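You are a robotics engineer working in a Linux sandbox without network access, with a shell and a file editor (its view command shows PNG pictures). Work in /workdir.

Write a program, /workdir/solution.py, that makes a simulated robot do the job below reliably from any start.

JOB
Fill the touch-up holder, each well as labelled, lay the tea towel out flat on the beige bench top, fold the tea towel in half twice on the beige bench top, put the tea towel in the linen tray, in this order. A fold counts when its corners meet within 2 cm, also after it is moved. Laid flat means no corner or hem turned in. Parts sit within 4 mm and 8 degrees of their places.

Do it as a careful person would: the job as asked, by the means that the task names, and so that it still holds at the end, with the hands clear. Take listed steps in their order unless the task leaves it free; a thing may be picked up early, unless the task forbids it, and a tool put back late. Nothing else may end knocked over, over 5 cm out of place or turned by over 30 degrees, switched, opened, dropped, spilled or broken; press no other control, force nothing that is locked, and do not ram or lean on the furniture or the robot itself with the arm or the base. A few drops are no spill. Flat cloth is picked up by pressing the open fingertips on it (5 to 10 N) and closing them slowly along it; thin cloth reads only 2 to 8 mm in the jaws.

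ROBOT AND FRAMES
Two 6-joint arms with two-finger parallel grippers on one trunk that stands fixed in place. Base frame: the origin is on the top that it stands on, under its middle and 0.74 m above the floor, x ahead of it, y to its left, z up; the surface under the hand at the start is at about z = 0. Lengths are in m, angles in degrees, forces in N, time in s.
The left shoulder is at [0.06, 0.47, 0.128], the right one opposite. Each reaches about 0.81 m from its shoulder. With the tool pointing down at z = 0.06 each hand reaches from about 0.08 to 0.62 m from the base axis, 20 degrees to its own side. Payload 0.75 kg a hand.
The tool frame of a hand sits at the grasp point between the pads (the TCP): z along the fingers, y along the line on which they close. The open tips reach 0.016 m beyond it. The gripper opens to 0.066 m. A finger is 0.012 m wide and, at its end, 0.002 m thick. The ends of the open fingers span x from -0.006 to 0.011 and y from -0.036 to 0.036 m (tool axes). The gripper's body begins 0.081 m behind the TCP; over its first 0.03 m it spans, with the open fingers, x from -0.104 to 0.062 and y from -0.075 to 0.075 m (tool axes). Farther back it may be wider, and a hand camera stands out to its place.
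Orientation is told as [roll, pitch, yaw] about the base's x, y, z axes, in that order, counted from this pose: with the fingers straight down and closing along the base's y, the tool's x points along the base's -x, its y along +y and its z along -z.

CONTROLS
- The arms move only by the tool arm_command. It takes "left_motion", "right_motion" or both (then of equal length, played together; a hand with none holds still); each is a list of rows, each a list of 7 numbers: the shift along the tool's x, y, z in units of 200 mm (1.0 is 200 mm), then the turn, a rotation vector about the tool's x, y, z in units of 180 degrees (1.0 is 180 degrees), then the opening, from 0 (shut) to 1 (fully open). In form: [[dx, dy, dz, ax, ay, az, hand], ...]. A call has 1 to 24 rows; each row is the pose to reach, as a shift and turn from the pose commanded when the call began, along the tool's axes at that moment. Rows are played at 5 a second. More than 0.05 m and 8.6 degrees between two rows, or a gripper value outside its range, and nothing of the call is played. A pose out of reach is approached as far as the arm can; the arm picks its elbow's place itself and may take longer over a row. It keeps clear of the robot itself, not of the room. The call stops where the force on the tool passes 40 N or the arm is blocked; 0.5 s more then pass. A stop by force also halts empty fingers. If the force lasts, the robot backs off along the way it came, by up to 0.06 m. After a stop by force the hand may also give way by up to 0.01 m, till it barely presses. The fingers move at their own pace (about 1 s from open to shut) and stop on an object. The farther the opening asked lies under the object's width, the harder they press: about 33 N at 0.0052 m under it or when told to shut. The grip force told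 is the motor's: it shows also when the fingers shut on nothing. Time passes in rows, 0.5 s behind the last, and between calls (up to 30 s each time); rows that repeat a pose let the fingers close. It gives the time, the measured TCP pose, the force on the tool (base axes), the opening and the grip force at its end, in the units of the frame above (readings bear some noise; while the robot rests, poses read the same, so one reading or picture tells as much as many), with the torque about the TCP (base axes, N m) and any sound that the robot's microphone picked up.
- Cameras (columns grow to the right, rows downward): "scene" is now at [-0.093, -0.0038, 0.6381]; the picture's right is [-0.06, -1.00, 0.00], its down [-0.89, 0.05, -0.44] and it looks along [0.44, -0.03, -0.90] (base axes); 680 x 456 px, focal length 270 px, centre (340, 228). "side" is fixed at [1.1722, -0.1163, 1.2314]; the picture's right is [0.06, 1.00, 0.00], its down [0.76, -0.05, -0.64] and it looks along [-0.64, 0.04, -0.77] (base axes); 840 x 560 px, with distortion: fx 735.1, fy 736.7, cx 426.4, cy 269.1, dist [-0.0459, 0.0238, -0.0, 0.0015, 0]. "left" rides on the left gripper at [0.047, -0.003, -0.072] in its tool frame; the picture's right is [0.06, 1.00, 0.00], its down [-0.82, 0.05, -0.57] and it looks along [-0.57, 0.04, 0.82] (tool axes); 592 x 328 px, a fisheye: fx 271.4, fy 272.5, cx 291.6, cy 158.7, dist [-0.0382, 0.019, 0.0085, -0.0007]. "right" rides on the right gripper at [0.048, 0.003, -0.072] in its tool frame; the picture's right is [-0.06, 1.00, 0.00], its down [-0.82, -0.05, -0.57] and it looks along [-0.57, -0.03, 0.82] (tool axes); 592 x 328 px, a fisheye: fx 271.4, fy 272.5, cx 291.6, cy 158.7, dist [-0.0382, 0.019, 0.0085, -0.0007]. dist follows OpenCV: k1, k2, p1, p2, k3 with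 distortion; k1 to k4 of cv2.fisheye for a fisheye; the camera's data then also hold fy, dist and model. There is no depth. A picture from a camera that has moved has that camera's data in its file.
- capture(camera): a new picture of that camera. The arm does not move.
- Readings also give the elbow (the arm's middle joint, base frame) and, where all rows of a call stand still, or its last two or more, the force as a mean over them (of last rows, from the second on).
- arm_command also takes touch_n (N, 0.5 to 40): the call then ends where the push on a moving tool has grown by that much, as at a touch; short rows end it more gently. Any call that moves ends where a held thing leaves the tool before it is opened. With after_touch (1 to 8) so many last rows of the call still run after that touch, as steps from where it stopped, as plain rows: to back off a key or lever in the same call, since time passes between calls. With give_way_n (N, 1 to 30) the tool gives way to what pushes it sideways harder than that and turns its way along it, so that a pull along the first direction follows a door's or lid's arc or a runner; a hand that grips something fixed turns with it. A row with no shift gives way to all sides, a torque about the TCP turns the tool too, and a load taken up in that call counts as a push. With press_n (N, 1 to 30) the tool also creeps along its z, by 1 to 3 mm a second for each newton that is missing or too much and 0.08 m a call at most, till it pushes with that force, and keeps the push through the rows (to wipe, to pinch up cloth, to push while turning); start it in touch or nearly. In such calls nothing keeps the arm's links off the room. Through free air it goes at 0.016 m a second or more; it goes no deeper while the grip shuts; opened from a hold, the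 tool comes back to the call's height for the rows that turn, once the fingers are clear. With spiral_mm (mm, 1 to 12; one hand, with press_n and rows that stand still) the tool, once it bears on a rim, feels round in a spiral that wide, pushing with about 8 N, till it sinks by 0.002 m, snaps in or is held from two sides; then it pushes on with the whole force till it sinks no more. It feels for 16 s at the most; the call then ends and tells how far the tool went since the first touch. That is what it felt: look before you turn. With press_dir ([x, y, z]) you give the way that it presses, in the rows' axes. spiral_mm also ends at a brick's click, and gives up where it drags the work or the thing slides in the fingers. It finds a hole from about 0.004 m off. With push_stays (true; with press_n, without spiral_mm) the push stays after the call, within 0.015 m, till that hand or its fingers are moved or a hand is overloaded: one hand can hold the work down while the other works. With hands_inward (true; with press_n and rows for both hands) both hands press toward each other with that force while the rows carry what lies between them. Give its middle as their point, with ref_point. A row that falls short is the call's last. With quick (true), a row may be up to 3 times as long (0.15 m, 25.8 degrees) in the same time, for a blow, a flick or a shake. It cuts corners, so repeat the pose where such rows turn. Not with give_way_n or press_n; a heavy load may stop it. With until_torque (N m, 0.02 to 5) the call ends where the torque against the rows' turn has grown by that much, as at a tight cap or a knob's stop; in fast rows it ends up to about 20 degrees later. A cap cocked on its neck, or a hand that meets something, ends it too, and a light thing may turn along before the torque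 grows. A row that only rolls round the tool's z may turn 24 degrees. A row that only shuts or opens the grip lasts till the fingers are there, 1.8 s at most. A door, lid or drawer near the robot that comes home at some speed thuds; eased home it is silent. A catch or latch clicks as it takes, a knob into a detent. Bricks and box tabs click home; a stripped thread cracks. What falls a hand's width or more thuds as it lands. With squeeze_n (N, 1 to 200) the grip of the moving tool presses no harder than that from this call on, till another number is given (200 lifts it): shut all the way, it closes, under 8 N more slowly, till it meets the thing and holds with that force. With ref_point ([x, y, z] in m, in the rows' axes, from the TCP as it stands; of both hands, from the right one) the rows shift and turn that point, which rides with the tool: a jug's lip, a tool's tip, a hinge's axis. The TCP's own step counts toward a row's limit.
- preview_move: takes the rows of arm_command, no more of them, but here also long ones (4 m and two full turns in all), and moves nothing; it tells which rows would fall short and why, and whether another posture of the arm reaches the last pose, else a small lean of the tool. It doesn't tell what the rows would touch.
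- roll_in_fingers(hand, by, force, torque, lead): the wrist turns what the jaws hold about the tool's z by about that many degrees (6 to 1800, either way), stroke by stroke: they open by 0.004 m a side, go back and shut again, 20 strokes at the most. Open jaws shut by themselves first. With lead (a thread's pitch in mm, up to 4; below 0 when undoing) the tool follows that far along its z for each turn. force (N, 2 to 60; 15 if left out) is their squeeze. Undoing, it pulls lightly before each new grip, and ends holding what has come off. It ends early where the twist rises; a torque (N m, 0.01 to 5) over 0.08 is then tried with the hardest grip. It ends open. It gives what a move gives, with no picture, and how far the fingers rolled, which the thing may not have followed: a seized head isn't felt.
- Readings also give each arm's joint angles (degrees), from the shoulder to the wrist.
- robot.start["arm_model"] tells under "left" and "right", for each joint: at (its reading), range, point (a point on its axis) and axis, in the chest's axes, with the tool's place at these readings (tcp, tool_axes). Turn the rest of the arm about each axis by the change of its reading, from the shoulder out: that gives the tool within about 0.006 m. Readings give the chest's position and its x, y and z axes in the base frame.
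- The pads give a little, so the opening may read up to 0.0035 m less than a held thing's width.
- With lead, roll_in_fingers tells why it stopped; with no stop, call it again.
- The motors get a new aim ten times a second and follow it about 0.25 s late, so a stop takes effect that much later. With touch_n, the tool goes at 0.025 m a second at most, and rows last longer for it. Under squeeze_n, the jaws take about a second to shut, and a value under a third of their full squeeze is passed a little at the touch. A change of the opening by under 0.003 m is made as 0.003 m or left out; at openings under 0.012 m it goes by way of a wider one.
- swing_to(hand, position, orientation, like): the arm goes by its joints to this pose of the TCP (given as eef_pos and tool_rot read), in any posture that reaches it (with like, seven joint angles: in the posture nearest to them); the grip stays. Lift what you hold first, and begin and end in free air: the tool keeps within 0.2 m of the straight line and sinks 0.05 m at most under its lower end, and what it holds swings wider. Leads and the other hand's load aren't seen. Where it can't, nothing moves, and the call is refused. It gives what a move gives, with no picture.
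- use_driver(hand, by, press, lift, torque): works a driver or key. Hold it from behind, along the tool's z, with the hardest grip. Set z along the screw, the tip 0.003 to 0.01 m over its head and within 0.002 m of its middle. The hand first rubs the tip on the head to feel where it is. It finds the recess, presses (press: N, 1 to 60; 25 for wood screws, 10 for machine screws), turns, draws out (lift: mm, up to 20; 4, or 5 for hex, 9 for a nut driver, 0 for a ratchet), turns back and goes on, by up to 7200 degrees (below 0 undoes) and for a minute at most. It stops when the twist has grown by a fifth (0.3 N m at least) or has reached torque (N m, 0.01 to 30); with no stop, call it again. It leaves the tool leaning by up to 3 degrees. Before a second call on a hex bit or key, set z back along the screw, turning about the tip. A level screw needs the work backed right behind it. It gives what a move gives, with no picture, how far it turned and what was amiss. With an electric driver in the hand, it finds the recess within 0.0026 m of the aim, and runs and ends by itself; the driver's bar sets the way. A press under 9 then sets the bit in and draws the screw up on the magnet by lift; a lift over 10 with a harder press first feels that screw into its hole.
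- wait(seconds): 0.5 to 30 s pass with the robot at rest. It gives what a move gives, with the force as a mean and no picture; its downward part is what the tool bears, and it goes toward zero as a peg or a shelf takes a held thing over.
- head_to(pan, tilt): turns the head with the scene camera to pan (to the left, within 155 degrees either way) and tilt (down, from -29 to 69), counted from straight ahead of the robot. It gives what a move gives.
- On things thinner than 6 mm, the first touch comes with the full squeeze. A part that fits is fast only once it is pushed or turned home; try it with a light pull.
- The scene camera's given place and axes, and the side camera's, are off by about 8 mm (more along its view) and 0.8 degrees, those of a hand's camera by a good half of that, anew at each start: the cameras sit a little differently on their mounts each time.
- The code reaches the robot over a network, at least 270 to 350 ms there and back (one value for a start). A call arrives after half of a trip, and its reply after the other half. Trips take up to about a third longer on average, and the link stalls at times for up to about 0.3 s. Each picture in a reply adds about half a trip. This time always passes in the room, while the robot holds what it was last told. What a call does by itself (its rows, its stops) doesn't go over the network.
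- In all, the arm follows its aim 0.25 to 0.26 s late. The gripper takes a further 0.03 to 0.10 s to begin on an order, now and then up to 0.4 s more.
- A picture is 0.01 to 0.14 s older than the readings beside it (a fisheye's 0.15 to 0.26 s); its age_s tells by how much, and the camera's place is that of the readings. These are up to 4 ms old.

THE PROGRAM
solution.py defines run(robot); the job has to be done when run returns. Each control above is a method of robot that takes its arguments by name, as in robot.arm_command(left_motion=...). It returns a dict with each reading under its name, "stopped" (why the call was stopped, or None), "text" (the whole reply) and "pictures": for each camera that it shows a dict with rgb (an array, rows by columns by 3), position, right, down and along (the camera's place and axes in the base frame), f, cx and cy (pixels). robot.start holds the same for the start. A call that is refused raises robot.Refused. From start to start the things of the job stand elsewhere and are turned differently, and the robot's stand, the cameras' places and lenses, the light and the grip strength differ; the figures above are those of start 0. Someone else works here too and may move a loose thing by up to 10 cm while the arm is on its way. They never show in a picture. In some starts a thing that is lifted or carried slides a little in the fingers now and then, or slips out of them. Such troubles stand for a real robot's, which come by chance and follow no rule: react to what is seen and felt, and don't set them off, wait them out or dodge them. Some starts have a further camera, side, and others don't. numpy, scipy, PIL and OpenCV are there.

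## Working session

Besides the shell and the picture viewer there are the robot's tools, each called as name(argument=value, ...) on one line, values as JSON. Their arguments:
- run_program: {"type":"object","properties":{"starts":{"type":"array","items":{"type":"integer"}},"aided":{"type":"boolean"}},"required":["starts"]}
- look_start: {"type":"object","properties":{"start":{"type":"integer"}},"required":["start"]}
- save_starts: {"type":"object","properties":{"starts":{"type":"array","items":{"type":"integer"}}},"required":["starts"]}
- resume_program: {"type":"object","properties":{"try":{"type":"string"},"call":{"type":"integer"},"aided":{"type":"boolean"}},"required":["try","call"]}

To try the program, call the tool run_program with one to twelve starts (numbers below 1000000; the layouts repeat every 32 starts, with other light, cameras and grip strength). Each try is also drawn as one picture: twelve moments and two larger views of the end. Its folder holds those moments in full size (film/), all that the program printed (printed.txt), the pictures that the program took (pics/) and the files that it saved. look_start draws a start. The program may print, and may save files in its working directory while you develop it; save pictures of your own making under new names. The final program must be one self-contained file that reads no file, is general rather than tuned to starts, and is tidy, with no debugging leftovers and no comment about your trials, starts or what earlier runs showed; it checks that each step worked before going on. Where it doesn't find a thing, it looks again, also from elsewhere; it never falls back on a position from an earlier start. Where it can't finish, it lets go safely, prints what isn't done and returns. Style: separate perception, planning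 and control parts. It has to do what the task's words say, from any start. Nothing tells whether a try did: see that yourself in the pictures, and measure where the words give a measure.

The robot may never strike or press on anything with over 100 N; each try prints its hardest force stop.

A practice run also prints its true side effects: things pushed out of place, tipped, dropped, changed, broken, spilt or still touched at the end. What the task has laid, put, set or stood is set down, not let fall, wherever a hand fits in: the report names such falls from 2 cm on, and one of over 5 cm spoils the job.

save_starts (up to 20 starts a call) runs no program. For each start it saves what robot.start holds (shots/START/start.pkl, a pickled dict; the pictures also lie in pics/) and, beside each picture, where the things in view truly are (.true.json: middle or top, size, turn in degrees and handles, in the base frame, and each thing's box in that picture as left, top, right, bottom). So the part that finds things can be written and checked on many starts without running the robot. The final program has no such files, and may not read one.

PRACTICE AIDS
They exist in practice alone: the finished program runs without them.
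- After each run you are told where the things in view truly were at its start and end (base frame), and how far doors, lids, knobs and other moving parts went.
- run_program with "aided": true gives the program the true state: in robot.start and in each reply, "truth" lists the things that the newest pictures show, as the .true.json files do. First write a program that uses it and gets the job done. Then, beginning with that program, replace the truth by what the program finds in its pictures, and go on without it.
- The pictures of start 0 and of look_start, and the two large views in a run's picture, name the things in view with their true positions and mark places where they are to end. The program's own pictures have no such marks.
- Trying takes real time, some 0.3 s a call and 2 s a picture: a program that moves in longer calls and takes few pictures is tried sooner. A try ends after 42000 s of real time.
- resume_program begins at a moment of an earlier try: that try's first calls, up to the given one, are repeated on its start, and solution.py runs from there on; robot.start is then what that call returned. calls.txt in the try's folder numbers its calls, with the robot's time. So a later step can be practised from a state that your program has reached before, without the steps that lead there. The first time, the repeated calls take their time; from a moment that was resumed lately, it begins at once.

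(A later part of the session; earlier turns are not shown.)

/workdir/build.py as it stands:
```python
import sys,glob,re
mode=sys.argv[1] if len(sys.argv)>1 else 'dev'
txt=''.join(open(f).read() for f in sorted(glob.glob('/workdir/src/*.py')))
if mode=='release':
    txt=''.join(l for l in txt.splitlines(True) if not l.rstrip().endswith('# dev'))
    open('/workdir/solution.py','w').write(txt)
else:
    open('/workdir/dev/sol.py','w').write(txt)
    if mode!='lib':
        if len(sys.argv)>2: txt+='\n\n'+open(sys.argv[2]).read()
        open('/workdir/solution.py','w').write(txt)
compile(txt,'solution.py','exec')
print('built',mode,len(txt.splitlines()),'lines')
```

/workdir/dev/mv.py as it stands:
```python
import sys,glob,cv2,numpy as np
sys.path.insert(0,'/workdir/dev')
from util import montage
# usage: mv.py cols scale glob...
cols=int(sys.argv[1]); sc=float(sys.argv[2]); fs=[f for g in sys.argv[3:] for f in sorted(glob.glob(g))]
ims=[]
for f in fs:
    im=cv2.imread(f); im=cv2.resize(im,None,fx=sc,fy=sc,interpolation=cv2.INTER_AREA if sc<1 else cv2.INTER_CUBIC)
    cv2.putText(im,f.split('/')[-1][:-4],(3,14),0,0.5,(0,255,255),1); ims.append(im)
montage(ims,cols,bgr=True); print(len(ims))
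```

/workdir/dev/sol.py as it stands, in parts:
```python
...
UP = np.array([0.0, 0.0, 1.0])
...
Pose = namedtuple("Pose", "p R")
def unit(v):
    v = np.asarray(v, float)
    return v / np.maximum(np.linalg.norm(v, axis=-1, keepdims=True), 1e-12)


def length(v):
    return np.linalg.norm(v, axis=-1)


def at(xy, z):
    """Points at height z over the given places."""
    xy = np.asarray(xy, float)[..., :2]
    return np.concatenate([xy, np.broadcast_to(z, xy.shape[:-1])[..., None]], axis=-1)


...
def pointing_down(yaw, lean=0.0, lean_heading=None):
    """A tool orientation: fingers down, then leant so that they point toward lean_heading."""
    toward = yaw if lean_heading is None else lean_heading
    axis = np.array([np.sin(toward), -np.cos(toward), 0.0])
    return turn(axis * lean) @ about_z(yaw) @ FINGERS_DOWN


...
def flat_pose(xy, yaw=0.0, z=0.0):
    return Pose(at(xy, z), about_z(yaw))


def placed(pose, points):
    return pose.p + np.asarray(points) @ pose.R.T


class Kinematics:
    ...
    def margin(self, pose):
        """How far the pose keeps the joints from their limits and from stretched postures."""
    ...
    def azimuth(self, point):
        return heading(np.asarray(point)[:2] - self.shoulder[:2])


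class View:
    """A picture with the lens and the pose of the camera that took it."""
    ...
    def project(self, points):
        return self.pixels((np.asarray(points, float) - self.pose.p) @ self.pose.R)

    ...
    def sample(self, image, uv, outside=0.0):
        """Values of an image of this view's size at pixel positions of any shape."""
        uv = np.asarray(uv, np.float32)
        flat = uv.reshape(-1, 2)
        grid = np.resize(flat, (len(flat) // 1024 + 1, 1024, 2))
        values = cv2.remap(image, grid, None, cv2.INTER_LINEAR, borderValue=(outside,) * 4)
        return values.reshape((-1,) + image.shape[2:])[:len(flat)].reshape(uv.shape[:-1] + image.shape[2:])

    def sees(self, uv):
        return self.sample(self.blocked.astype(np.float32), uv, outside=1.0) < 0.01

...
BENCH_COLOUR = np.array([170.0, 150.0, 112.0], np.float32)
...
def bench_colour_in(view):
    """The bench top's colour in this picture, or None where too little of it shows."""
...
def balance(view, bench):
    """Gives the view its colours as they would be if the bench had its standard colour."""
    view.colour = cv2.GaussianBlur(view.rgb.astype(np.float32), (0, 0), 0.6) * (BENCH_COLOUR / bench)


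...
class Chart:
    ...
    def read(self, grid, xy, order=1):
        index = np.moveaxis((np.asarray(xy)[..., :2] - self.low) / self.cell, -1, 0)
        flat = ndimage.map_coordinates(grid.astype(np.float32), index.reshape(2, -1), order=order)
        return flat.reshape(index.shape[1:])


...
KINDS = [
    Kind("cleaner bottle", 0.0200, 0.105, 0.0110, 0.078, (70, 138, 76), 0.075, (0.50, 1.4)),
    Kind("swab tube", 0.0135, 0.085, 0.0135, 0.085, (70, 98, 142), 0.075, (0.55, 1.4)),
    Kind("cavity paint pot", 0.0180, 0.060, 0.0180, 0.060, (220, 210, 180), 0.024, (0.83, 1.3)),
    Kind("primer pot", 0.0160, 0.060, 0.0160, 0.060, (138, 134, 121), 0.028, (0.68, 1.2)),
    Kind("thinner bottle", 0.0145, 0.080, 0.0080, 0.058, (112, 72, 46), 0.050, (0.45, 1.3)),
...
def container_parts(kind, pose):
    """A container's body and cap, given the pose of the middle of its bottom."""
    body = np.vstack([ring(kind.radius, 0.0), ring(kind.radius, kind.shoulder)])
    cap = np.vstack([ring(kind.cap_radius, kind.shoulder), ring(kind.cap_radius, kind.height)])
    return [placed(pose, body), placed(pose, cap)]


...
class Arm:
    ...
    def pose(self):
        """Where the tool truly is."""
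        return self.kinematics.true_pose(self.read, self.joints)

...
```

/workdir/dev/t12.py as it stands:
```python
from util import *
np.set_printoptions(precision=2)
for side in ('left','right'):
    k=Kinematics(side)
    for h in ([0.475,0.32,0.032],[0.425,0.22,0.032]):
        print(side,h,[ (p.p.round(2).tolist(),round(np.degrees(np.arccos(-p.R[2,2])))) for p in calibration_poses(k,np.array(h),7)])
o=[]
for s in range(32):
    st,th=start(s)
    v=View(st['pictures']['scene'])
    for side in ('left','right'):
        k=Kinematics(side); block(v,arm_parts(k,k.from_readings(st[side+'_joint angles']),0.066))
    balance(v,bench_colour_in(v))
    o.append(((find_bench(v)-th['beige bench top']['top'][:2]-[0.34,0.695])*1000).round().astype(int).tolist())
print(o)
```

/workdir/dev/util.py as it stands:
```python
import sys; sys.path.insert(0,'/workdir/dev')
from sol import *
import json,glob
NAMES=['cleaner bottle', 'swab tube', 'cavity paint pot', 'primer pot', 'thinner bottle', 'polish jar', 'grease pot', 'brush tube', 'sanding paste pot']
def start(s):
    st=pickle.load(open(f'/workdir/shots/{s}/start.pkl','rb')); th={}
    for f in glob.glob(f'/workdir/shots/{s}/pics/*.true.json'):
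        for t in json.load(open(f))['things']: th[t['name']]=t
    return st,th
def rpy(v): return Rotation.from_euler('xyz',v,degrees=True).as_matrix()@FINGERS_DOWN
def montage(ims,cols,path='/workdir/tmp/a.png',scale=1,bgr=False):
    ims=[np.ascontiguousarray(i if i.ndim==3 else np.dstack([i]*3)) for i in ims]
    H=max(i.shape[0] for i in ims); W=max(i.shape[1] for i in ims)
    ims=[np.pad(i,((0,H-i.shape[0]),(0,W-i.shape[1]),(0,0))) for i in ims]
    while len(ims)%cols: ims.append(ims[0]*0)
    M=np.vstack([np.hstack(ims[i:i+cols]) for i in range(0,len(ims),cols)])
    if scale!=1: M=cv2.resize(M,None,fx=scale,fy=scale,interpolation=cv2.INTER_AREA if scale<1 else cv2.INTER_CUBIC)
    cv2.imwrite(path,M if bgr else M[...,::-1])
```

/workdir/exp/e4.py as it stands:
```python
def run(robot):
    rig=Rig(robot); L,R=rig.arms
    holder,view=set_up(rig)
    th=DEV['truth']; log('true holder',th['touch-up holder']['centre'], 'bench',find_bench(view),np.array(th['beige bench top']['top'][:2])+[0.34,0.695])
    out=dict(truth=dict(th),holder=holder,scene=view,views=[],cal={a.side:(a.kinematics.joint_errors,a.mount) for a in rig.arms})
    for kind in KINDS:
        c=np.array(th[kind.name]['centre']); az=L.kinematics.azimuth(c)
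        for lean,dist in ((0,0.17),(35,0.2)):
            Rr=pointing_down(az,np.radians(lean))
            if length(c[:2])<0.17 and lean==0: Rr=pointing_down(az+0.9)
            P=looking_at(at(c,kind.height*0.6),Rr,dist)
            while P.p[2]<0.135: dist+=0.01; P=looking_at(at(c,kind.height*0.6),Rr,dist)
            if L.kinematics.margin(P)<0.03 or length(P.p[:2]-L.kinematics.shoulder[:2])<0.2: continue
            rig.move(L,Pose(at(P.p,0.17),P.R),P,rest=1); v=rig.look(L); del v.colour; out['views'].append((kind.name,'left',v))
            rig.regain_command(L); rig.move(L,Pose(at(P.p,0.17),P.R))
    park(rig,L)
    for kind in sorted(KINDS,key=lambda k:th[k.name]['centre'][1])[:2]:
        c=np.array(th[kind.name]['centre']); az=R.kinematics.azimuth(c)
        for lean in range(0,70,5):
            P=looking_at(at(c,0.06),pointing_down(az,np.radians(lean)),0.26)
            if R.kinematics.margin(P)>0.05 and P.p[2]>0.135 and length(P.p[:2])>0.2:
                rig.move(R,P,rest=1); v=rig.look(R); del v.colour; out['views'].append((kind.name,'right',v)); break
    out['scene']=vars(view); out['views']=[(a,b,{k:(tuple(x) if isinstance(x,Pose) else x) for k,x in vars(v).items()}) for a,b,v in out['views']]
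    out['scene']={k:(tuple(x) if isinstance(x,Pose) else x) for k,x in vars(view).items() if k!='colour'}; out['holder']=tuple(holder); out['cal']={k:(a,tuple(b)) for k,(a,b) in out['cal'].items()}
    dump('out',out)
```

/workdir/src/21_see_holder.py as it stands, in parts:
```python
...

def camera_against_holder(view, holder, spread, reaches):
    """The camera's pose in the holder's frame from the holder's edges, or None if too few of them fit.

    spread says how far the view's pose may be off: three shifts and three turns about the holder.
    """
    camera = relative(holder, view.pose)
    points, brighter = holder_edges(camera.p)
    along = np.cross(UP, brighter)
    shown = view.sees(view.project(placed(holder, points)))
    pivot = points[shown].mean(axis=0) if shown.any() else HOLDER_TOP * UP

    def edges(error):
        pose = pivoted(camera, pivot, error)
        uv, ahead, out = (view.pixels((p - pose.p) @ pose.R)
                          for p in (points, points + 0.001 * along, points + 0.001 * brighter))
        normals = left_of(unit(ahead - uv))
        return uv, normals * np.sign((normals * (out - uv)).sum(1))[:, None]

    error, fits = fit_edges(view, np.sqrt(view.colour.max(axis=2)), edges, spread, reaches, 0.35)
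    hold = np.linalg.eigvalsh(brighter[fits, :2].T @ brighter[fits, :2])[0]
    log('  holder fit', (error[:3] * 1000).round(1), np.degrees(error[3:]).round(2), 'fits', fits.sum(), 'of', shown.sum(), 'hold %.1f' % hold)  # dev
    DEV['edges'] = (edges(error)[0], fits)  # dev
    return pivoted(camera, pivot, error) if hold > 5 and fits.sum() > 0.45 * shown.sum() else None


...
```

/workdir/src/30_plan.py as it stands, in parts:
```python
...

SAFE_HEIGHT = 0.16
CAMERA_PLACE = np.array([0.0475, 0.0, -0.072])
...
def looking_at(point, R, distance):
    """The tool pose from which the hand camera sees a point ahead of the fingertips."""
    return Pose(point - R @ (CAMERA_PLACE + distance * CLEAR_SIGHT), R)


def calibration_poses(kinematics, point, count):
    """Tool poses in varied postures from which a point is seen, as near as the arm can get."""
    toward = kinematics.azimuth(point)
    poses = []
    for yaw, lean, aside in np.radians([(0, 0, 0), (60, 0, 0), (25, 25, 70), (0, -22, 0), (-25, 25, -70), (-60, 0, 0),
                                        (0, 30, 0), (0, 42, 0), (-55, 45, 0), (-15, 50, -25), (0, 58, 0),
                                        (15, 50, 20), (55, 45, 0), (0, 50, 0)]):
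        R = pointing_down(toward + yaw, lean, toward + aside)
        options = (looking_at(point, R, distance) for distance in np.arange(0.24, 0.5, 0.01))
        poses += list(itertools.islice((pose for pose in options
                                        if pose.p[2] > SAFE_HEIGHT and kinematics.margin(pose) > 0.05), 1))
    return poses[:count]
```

```bash
cd /workdir && cd $(ls -d runs/* | tail -1) && cat log.txt | cut -c1-200; python3 /workdir/dev/mv.py 4 0.4 'v*cal.jpg'
```

```text
[5 6] holder search [0.498 0.348 0.   ] 0.0 0.5126913
[5 6]   holder fit [  8.4   5.3 -10.3] [-1.04  0.39 -0.18] fits 380 of 444 hold 162.9
[9 13] sighting left [0.4621 0.3568 0.1779] [-24. -27.   0.] 0.74537426
[9 13]   holder fit [0.7 0.6 0.7] [-1.36  1.3   0.32] fits 361 of 387 hold 149.7
[9 13]   calibration 1 rms [0.1]
[11 16] sighting left [0.4716 0.325  0.1797] [3. 0. 0.] 0.7642266
[11 16]   holder fit [-0.5 -1.5  0.4] [0.27 0.09 0.08] fits 334 of 365 hold 133.1
[11 16]   calibration 2 rms [0.5 0.5]
[13 20] sighting left [0.4229 0.2871 0.1533] [0. 0. 0.] 0.71970856
[13 20]   holder fit [-0.3 -0.2  0.8] [-0.62 -1.23 -0.27] fits 345 of 368 hold 145.9
[13 20]   calibration 3 rms [0.4 0.3 0.4]
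[15 23] sighting left [0.4616 0.4398 0.1618] [-0. -0.  0.] 0.66960675
[15 23]   holder fit [ 0.5 -0.  -1.3] [ 0.16  0.49 -0.04] fits 413 of 433 hold 140.8
[15 23]   calibration 4 rms [0.4 0.3 0.3 0.4]
[17 26] sighting left [0.4873 0.3842 0.1789] [0. 3. 0.] 0.74271333
[17 26]   holder fit [0.8 2.3 0.3] [-0.28 -0.16 -0.04] fits 384 of 409 hold 138.0
[17 26]   calibration 5 rms [0.4 0.3 0.2 0.5 0.5]
[19 30] sighting left [0.3727 0.3842 0.1564] [ 0. -0.  0.] 0.57958126
[19 30]   holder fit [-0.1 -0.3 -0.2] [-0.42 -0.    0.02] fits 354 of 401 hold 139.1
[19 30]   calibration 6 rms [0.4 0.3 0.3 0.5 0.4 0.5]
[21 32] sighting left [0.2973 0.4065 0.1607] [0. 0. 0.] 0.4659928
[21 32]   holder fit [-0.7 -0.1  0.4] [-0.4   0.11 -0.05] fits 364 of 434 hold 152.3
[21 32]   calibration 7 rms [0.4 0.3 0.3 0.5 0.5 0.4 0.4]
[21 32] left joint errors [-0.0024  0.0833 -0.1528 -1.6631  0.9704 -4.9798] mount [ 0.0497 -0.0004 -0.0733] holder [0.4708 0.3148 0.    ] -0.72360139659612
[26 42] sighting right [0.3333 0.0481 0.2974] [ 3. 15.  0.] 0.56484246
[26 42]   holder fit [ 1.1  0.8 -1.2] [0.41 2.17 0.02] fits 412 of 444 hold 156.6
[26 42]   calibration 8 rms [0.4 0.3 0.3 0.5 0.5 0.4 0.4 0.3]
[28 45] sighting right [0.3762 0.1272 0.1566] [ 6. -3.  0.] 0.48941574
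[28 45]   holder fit [ 0.5  1.  -0.6] [0.19 0.56 0.31] fits 374 of 437 hold 144.8
[28 45]   calibration 9 rms [0.4 0.4 0.3 0.5 0.5 0.5 0.4 0.4 0.3]
[30 48] sighting right [0.3437 0.1771 0.1505] [-3. -3.  0.] 0.43731728
[30 48]   holder fit [-3.1 -1.9  1.4] [0.51 0.09 0.15] fits 397 of 444 hold 163.5
[30 48]   calibration 10 rms [0.4 0.4 0.3 0.5 0.5 0.5 0.4 0.4 0.3 0.2]
[32 52] sighting right [0.2439 0.1204 0.1293] [-66.  -9.   0.] 0.3537051
[32 52]   holder fit [-7.1 -3.6  0.9] [-0.27 -1.76  0.04] fits 207 of 380 hold 75.2
[32 52]   calibration 11 rms [0.4 0.3 0.4 0.5 0.4 0.4 0.3 0.9 1.1 1.6 4.3]
[34 55] sighting right [0.4194 0.0069 0.153 ] [ 0. 72.  0.] 0.4185958
[34 55]   holder fit [  5.8  58.1 -15.7] [-1.27 -0.43 -1.34] fits 399 of 468 hold 149.3
[34 55]   calibration 12 rms [0.4 0.3 0.3 0.5 0.5 0.4 0.3 0.4 0.8 0.9 5.1 1.1]
[36 59] sighting right [0.4331 0.1308 0.1506] [3. 6. 0.] 0.66565895
[36 59]   holder fit [ 1.9  4.3 -2.4] [ 0.21 -0.07 -0.06] fits 434 of 462 hold 153.4
[36 59]   calibration 13 rms [0.4 0.3 0.3 0.5 0.5 0.4 0.4 0.4 0.6 0.9 5.1 1.  0.5]
[38 63] sighting right [0.3289 0.0401 0.1393] [ 0. -3.  0.] 0.3621299
[38 63]   holder fit [-2.5 -1.1 -0.1] [ 0.27  0.04 -0.1 ] fits 326 of 444 hold 129.9
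[38 63]   calibration 14 rms [0.4 0.3 0.3 0.5 0.5 0.4 0.4 0.4 0.5 0.7 5.2 0.9 0.5 0.7]
[38 63] right joint errors [ 0.1284 -0.1924 -0.4558 -0.1519  1.4565  2.988 ] mount [ 0.049   0.0037 -0.0762] holder [0.4722 0.3185 0.    ] -0.10242513529065385
[40 68] holder search [0.498 0.348 0.   ] 0.0 0.51121837
[40 68]   holder fit [  8.3   5.3 -10.2] [-1.05  0.35 -0.2 ] fits 376 of 444 hold 162.7
[40 68]   holder fit [ 6.7  3.7 -7.3] [-1.34  0.51 -0.03] fits 377 of 444 hold 162.7
[40 68] true holder [0.475, 0.32, 0.016] bench [0.604 0.636] [0.6   0.675]
14
```

View /workdir/tmp/a.png

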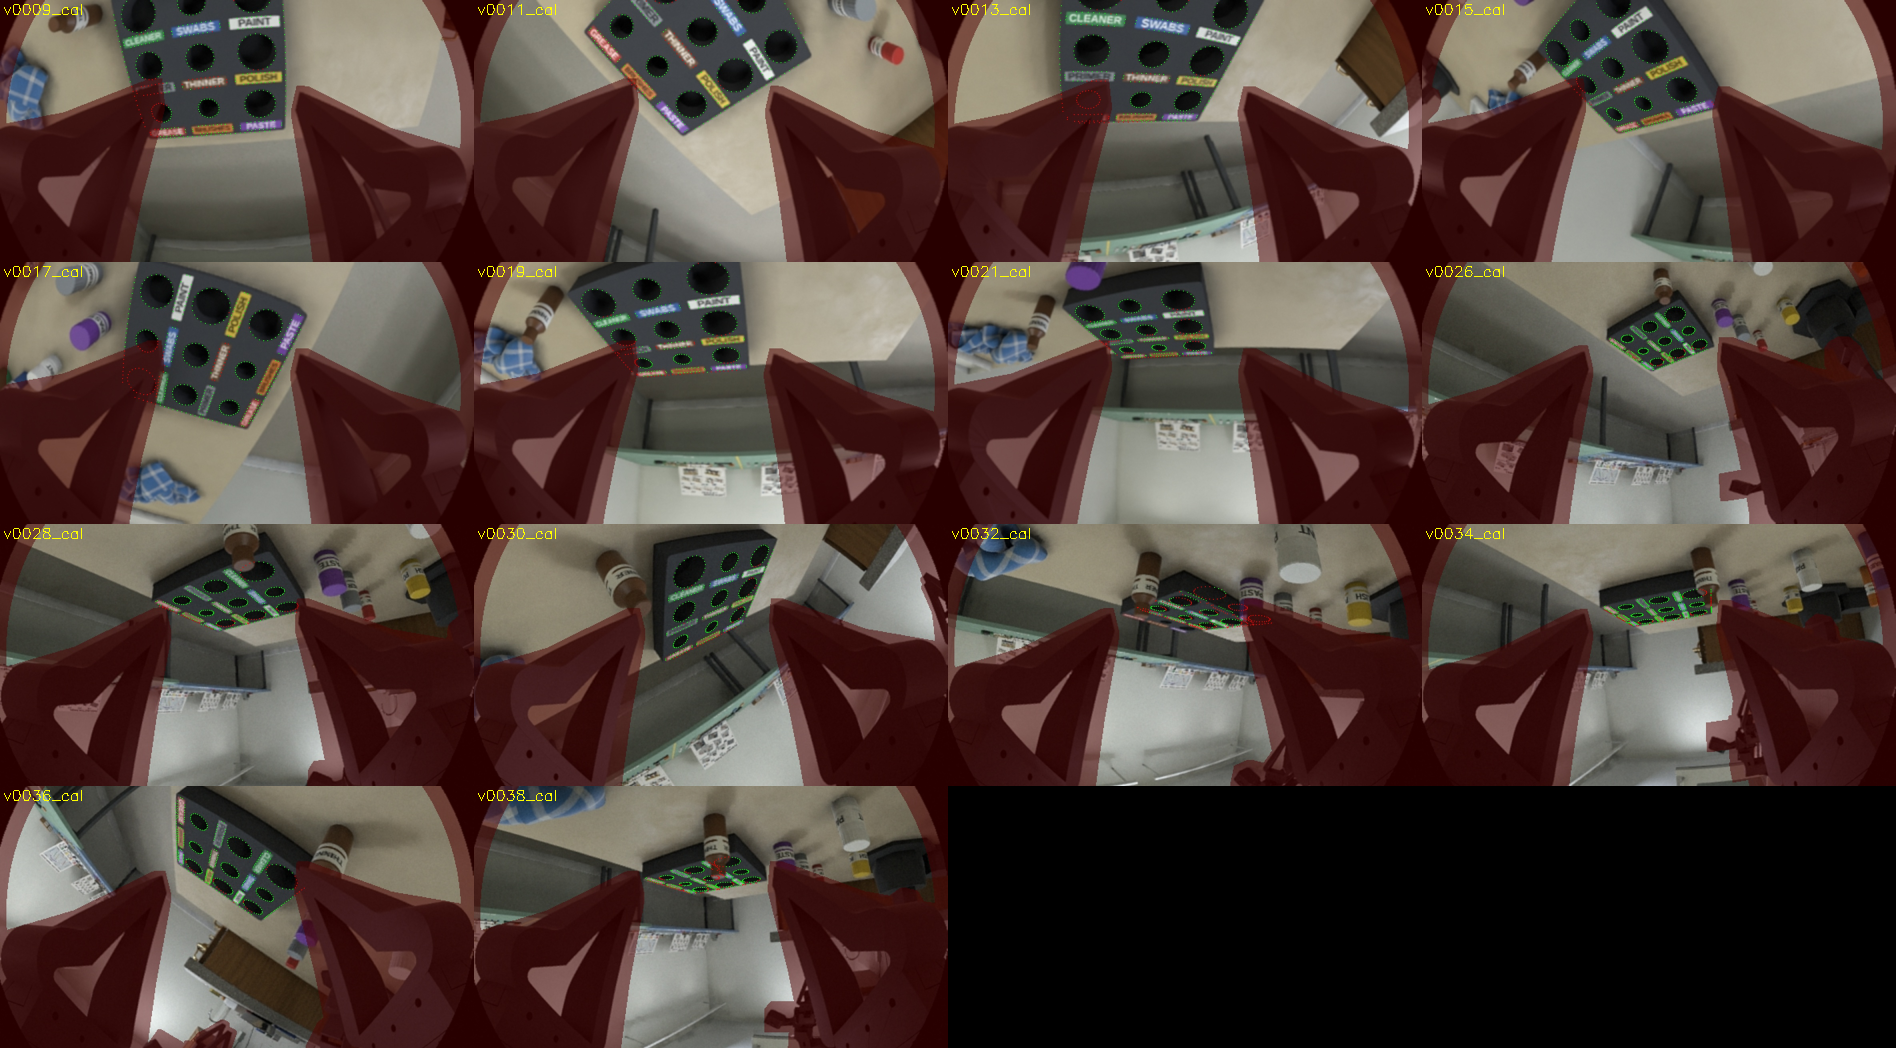

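```bash
cd /workdir/dev && cat >> util.py <<'E'
def mkview(d):
    v=View.__new__(View)
    for k,x in d.items(): setattr(v,k,Pose(*x) if isinstance(x,tuple) else x)
    b=bench_colour_in(v); balance(v,BENCH_COLOUR if b is None else b); return v
KN={k.name:k for k in KINDS}
E
cat > t13.py <<'E'
from util import *
o=pickle.load(open(glob.glob('../runs/010_start0/d*_out.pkl')[0],'rb'))
th=o['truth']; print([(a[:5],b) for a,b,c in o['views']])
# unwrapped elevation: plane through the axis facing the camera; silhouette half-width vs z
ims=[]
for kind in KINDS:
    c=np.array(th[kind.name]['centre']); c[2]=0
    best=None
    for n,side,d in o['views']:
        if side!='left': continue
        v=mkview(d); e=v.pose.p-c-[0,0,kind.height/2]; 
        uv=v.project(np.vstack(container_parts(kind,flat_pose(c))))
        if not v.sees(uv).all(): continue
        q=length(e[:2])/length(e)**2
        if best is None or q>best[0]: best=(q,v,e)
    q,v,e=best
    ex=at(unit(e[:2]),0); s=np.cross(UP,ex)
    zz,ss=np.mgrid[0.12:-0.02:-0.00025,-0.026:0.026:0.00025]
    im=v.sample(v.rgb,v.project(c+zz[...,None]*UP+ss[...,None]*s))
    ang=ss/kind.radius
    im2=v.sample(v.rgb,v.project(c+zz[...,None]*UP+kind.radius*ex+ss[...,None]*s))[:,84:124]
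    im=np.hstack([im,im2])
    for z in range(0,120,10): r=int((120-z)*4); im[r,:8]=255; im[r,200:214]=255; cv2.putText(im,str(z),(8,r+4),0,0.35,(255,255,255))
    for x in range(-20,21,10): im[:8,104+4*x]=255
    print(kind.name,'elev %.0f dist %.2f'%(np.degrees(np.arctan2(e[2],length(e[:2]))),length(e)))
    ims.append(im)
montage(ims,5)
E
python3 t13.py
```

```text
[('clean', 'left'), ('clean', 'left'), ('swab ', 'left'), ('swab ', 'left'), ('cavit', 'left'), ('prime', 'left'), ('thinn', 'left'), ('thinn', 'left'), ('sandi', 'left')]
cleaner bottle elev 36 dist 0.21
swab tube elev 36 dist 0.22
cavity paint pot elev 39 dist 0.22
primer pot elev 70 dist 0.20
thinner bottle elev 35 dist 0.21Traceback (most recent call last):
  File "/workdir/dev/t13.py", line 16, in <module>
    q,v,e=best
    ^^^^^
TypeError: cannot unpack non-iterable NoneType object
```

```bash
cd /workdir && python3 - <<'E'
p='src/30_plan.py'; s=open(p).read()
a=s.index('def calibration_poses')
s=s[:a]+'''def calibration_poses(kinematics, point, count):
    """Tool poses in varied postures from which a point is seen from above, as near as the arm can get."""
    def good(pose):
        sight = unit(placed(pose, CAMERA_PLACE) - point)
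        return pose.p[2] > SAFE_HEIGHT and sight[2] > 0.56 and kinematics.margin(pose) > 0.05

    toward = kinematics.azimuth(point)
    poses = []
    for yaw, lean, aside in np.radians([(0, 0, 0), (60, 0, 0), (25, 25, 70), (0, -22, 0), (-25, 25, -70), (-60, 0, 0),
                                        (0, 33, 0), (-50, 38, 0), (-85, 48, 0), (-20, 35, -20), (20, 35, 15),
                                        (50, 38, 0), (85, 48, 0), (0, 28, 0)]):
        R = pointing_down(toward + yaw, lean, toward + aside)
        poses += itertools.islice(filter(good, (looking_at(point, R, far) for far in np.arange(0.24, 0.55, 0.01))), 1)
    return poses[:count]
'''
s=s.replace("SAFE_HEIGHT = 0.16","SAFE_HEIGHT = 0.17")
open(p,'w').write(s)
p='src/21_see_holder.py'; s=open(p).read()
s=s.replace("def camera_against_holder(view, holder, spread, reaches):","def camera_against_holder(view, holder, spread, reaches, share=0.7):").replace("fits.sum() > 0.45 * shown.sum()","fits.sum() > share * shown.sum()")
open(p,'w').write(s)
p='exp/e4.py'; s=open(p).read()
s=s.replace("((0,0.17),(35,0.2))","((0,0.17),(45,0.2))").replace("if L.kinematics.margin(P)<0.03 or length(P.p[:2]-L.kinematics.shoulder[:2])<0.2: continue","if L.kinematics.margin(P)<0.03 or length(P.p[:2]-0.2*P.R[:2,2]-L.kinematics.shoulder[:2])<0.12 or length(P.p[:2]-L.kinematics.shoulder[:2])<0.15: continue")
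open(p,'w').write(s)
E
python3 build.py dev exp/e4.py && cd dev && python3 t12.py | head -4
```

```text
built dev 1033 lines
left [0.475, 0.32, 0.032] [([0.44, 0.33, 0.18], 0), ([0.45, 0.3, 0.18], 0), ([0.39, 0.26, 0.17], 25), ([0.44, 0.42, 0.17], 25), ([0.47, 0.36, 0.18], 0), ([0.33, 0.37, 0.17], 33), ([0.34, 0.41, 0.17], 38)]
left [0.425, 0.22, 0.032] [([0.4, 0.24, 0.18], 0), ([0.39, 0.2, 0.18], 0), ([0.33, 0.19, 0.17], 25), ([0.42, 0.32, 0.17], 25), ([0.43, 0.26, 0.18], 0), ([0.3, 0.31, 0.17], 33), ([0.32, 0.35, 0.17], 38)]
right [0.475, 0.32, 0.032] [([0.35, 0.09, 0.25], 33), ([0.3, 0.14, 0.24], 38), ([0.33, 0.19, 0.19], 48), ([0.24, 0.11, 0.27], 35), ([0.42, 0.04, 0.25], 35), ([0.43, 0.07, 0.24], 38), ([0.45, 0.12, 0.19], 48)]
right [0.425, 0.22, 0.032] [([0.35, 0.08, 0.17], 33), ([0.31, 0.1, 0.17], 38), ([0.29, 0.1, 0.17], 48), ([0.3, 0.11, 0.17], 35), ([0.39, 0.06, 0.17], 35), ([0.39, 0.06, 0.17], 38), ([0.4, 0.05, 0.17], 48)]
```

run_program(starts=[7,20], aided=true)

```text
start 7: the program ran to its end; ended at 118 s after 75 calls; force stops 0; side effects: none; picture: runs/011_start7/film.png
truly, at the start (base frame, m): cleaner bottle middle [0.293, 0.388, 0.053], turned -68.0 degrees; swab tube middle [0.102, 0.235, 0.043], turned 93.0 degrees; cavity paint pot middle [0.083, 0.155, 0.03], turned -70.0 degrees; primer pot middle [0.203, 0.013, 0.03], turned -70.0 degrees; thinner bottle middle [0.215, 0.396, 0.04], turned -59.0 degrees; polish jar middle [0.25, 0.205, 0.028], turned 74.0 degrees; grease pot middle [0.235, 0.128, 0.028], turned 59.0 degrees; brush tube middle [0.244, 0.271, 0.043], turned 21.0 degrees; sanding paste pot middle [0.325, 0.039, 0.028], turned -9.0 degrees; tea towel middle [0.472, -0.051, 0.021], its own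 corners [[0.459, -0.111, 0.001], [0.346, -0.127, 0.012], [0.517, 0.038, 0.001], [0.585, -0.092, 0.008]], 26% lying open; beige bench top top [0.26, -0.07, 0.0], turned 90.0 degrees; tray top [0.41, -0.465, 0.004], turned 90.0 degrees; touch-up holder middle [0.475, 0.27, 0.016], turned 90.0 degrees; linen tray middle [0.41, -0.465, 0.015], turned 90.0 degrees
truly, at the end (base frame, m): cleaner bottle middle [0.293, 0.388, 0.053], turned -68.0 degrees; swab tube middle [0.102, 0.235, 0.043], turned 93.0 degrees; cavity paint pot middle [0.083, 0.155, 0.03], turned -70.0 degrees; primer pot middle [0.203, 0.013, 0.03], turned -70.0 degrees; thinner bottle middle [0.215, 0.396, 0.04], turned -59.0 degrees; polish jar middle [0.25, 0.205, 0.028], turned 74.0 degrees; grease pot middle [0.235, 0.128, 0.028], turned 59.0 degrees; brush tube middle [0.244, 0.271, 0.043], turned 21.0 degrees; sanding paste pot middle [0.325, 0.039, 0.028], turned -9.0 degrees; tea towel middle [0.472, -0.051, 0.021], its own corners [[0.459, -0.111, 0.001], [0.346, -0.127, 0.012], [0.517, 0.038, 0.001], [0.585, -0.092, 0.008]], 26% lying open; beige bench top top [0.26, -0.07, 0.0], turned 90.0 degrees; tray top [0.41, -0.465, 0.004], turned 90.0 degrees; steel parts dish middle [0.12, 0.76, 0.191], turned 90.0 degrees; touch-up holder middle [0.475, 0.27, 0.016], turned 90.0 degrees

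start 20: the program ran to its end; ended at 112 s after 72 calls; force stops 0; side effects: none; picture: runs/011_start20/film.png
truly, at the start (base frame, m): cleaner bottle middle [0.229, 0.176, 0.053], turned 149.0 degrees; swab tube middle [0.251, 0.392, 0.043], turned 112.0 degrees; cavity paint pot middle [0.315, 0.199, 0.03], turned 28.0 degrees; primer pot middle [0.125, 0.118, 0.03], turned -12.0 degrees; thinner bottle middle [0.325, 0.02, 0.04], turned 84.0 degrees; polish jar middle [0.235, 0.292, 0.028], turned -87.0 degrees; grease pot middle [0.252, 0.096, 0.028], turned -82.0 degrees; brush tube middle [0.162, 0.262, 0.043], turned -3.0 degrees; sanding paste pot middle [0.224, -0.067, 0.028], turned -47.0 degrees; tea towel middle [0.412, -0.126, 0.024], its own corners [[0.411, -0.147, 0.001], [0.327, -0.228, 0.012], [0.433, -0.075, 0.001], [0.529, -0.139, 0.001]], 22% lying open; beige bench top top [0.26, -0.12, 0.0], turned 90.0 degrees; tray top [0.41, -0.515, 0.004], turned 90.0 degrees; touch-up holder middle [0.475, 0.22, 0.016], turned 90.0 degrees; linen tray middle [0.41, -0.515, 0.015], turned 90.0 degrees
truly, at the end (base frame, m): cleaner bottle middle [0.229, 0.176, 0.053], turned 149.0 degrees; swab tube middle [0.251, 0.392, 0.043], turned 112.0 degrees; cavity paint pot middle [0.315, 0.199, 0.03], turned 28.0 degrees; primer pot middle [0.125, 0.118, 0.03], turned -12.0 degrees; thinner bottle middle [0.325, 0.02, 0.04], turned 84.0 degrees; polish jar middle [0.235, 0.292, 0.028], turned -87.0 degrees; grease pot middle [0.252, 0.096, 0.028], turned -82.0 degrees; brush tube middle [0.162, 0.262, 0.043], turned -3.0 degrees; sanding paste pot middle [0.224, -0.067, 0.028], turned -47.0 degrees; tea towel middle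 [0.412, -0.126, 0.024], its own corners [[0.411, -0.147, 0.001], [0.327, -0.228, 0.012], [0.433, -0.075, 0.001], [0.529, -0.139, 0.001]], 22% lying open; beige bench top top [0.26, -0.12, 0.0], turned 90.0 degrees; tray top [0.41, -0.515, 0.004], turned 90.0 degrees; steel parts dish middle [0.12, 0.71, 0.191], turned 90.0 degrees; touch-up holder middle [0.475, 0.22, 0.016], turned 90.0 degrees; cross-head screwdriver middle [0.04, 0.852, 0.184], turned -175.0 degrees
```

```bash
cd /workdir && ls -d runs/01* && for d in runs/011_start*; do echo $d; grep -e "joint errors" -e "true holder" -e SHORT -e stopped -e "calibration 14" $d/log.txt; grep "holder fit" $d/log.txt | sed 's/.*fits//' | cut -d' ' -f2,4 | tr '\n' ','; done
```

```text
runs/010_start0
runs/011_start20
runs/011_start7
runs/011_start20
[21 32] left joint errors [ 0.0084 -0.0007  0.019  -1.8266 -0.5947 -3.2011] mount [ 0.0543 -0.0049 -0.0674] holder [0.4739 0.2147 0.    ] -0.6538113175761907
[38 61]   calibration 14 rms [0.4 0.2 0.4 0.4 0.3 0.4 0.4 0.2 0.3 0.4 0.4 0.5 0.4 0.5]
[38 61] right joint errors [-0.6098 -0.7403  0.5445  2.1958 -0.9282  1.8376] mount [ 0.0482  0.0044 -0.0764] holder [0.4777 0.2214 0.    ] -0.07766449227139166
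[40 67] true holder [0.475, 0.22, 0.016] bench [0.616 0.588] [0.6   0.575]
385 444,400 433,386 412,393 419,422 449,389 436,393 435,398 427,367 416,368 422,359 418,354 418,385 426,394 445,420 458,388 444,385 444,runs/011_start7
[21 33] left joint errors [ 0.0026  0.0478 -0.1137 -1.7491  0.3719 -1.3005] mount [ 0.0455  0.0037 -0.0649] holder [0.472  0.2644 0.    ] -0.635877919444729
[38 64]   calibration 14 rms [0.4 0.3 0.4 0.4 0.3 0.4 0.5 0.1 0.2 0.4 0.3 0.3 0.2 0.4]
[38 64] right joint errors [ 0.0547 -0.0946  0.1878 -0.5331  0.583   1.0315] mount [ 0.0463  0.0052 -0.0721] holder [0.4742 0.2689 0.    ] -0.0875653714984533
[40 69] true holder [0.475, 0.27, 0.016] bench [0.612 0.632] [0.6   0.625]
381 444,387 426,355 382,385 409,412 443,387 432,398 440,403 440,410 432,406 444,384 420,393 434,434 464,430 454,435 458,382 444,381 444,
```

```bash
cd /workdir/dev && cat > t13.py <<'E'
from util import *
os_=[pickle.load(open(f,'rb')) for f in glob.glob('../runs/01[01]_start*/d*_out.pkl')]
ims=[]
for kind in KINDS:
    best=None
    for o in os_:
      th=o['truth']; c=np.array(th[kind.name]['centre']); c[2]=0
      for n,side,d in o['views']:
        if side!='left': continue
        v=mkview(d); e=v.pose.p-c-[0,0,kind.height/2]; 
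        uv=v.project(np.vstack(container_parts(kind,flat_pose(c))))
        if not v.sees(uv).all(): continue
        q=length(e[:2])/length(e)**2*(1.3 if n==kind.name else 1)
        if best is None or q>best[0]: best=(q,v,e,c)
    q,v,e,c=best
    ex=at(unit(e[:2]),0); s=np.cross(UP,ex)
    zz,ss=np.mgrid[0.12:-0.02:-0.00025,-0.026:0.026:0.00025]
    im=v.sample(v.rgb,v.project(c+zz[...,None]*UP+ss[...,None]*s))
    im2=v.sample(v.rgb,v.project(c+zz[...,None]*UP+kind.radius*ex+ss[...,None]*s))[:,84:124]
    im=np.hstack([im,im2])
    for z in range(0,120,10): r=int((120-z)*4); im[r,:8]=255; im[r,200:214]=255; cv2.putText(im,str(z),(8,r+4),0,0.35,(255,255,255))
    for x in range(-20,21,10): im[:8,104+4*x]=255
    print(kind.name,'elev %.0f dist %.2f'%(np.degrees(np.arctan2(e[2],length(e[:2]))),length(e)))
    ims.append(im)
montage(ims,5)
E
python3 t13.py
```

```text
cleaner bottle elev 36 dist 0.21
swab tube elev 36 dist 0.22
cavity paint pot elev 39 dist 0.22
primer pot elev 25 dist 0.28
thinner bottle elev 35 dist 0.21
polish jar elev 47 dist 0.24
grease pot elev 53 dist 0.22
brush tube elev 47 dist 0.22
sanding paste pot elev 43 dist 0.26
```

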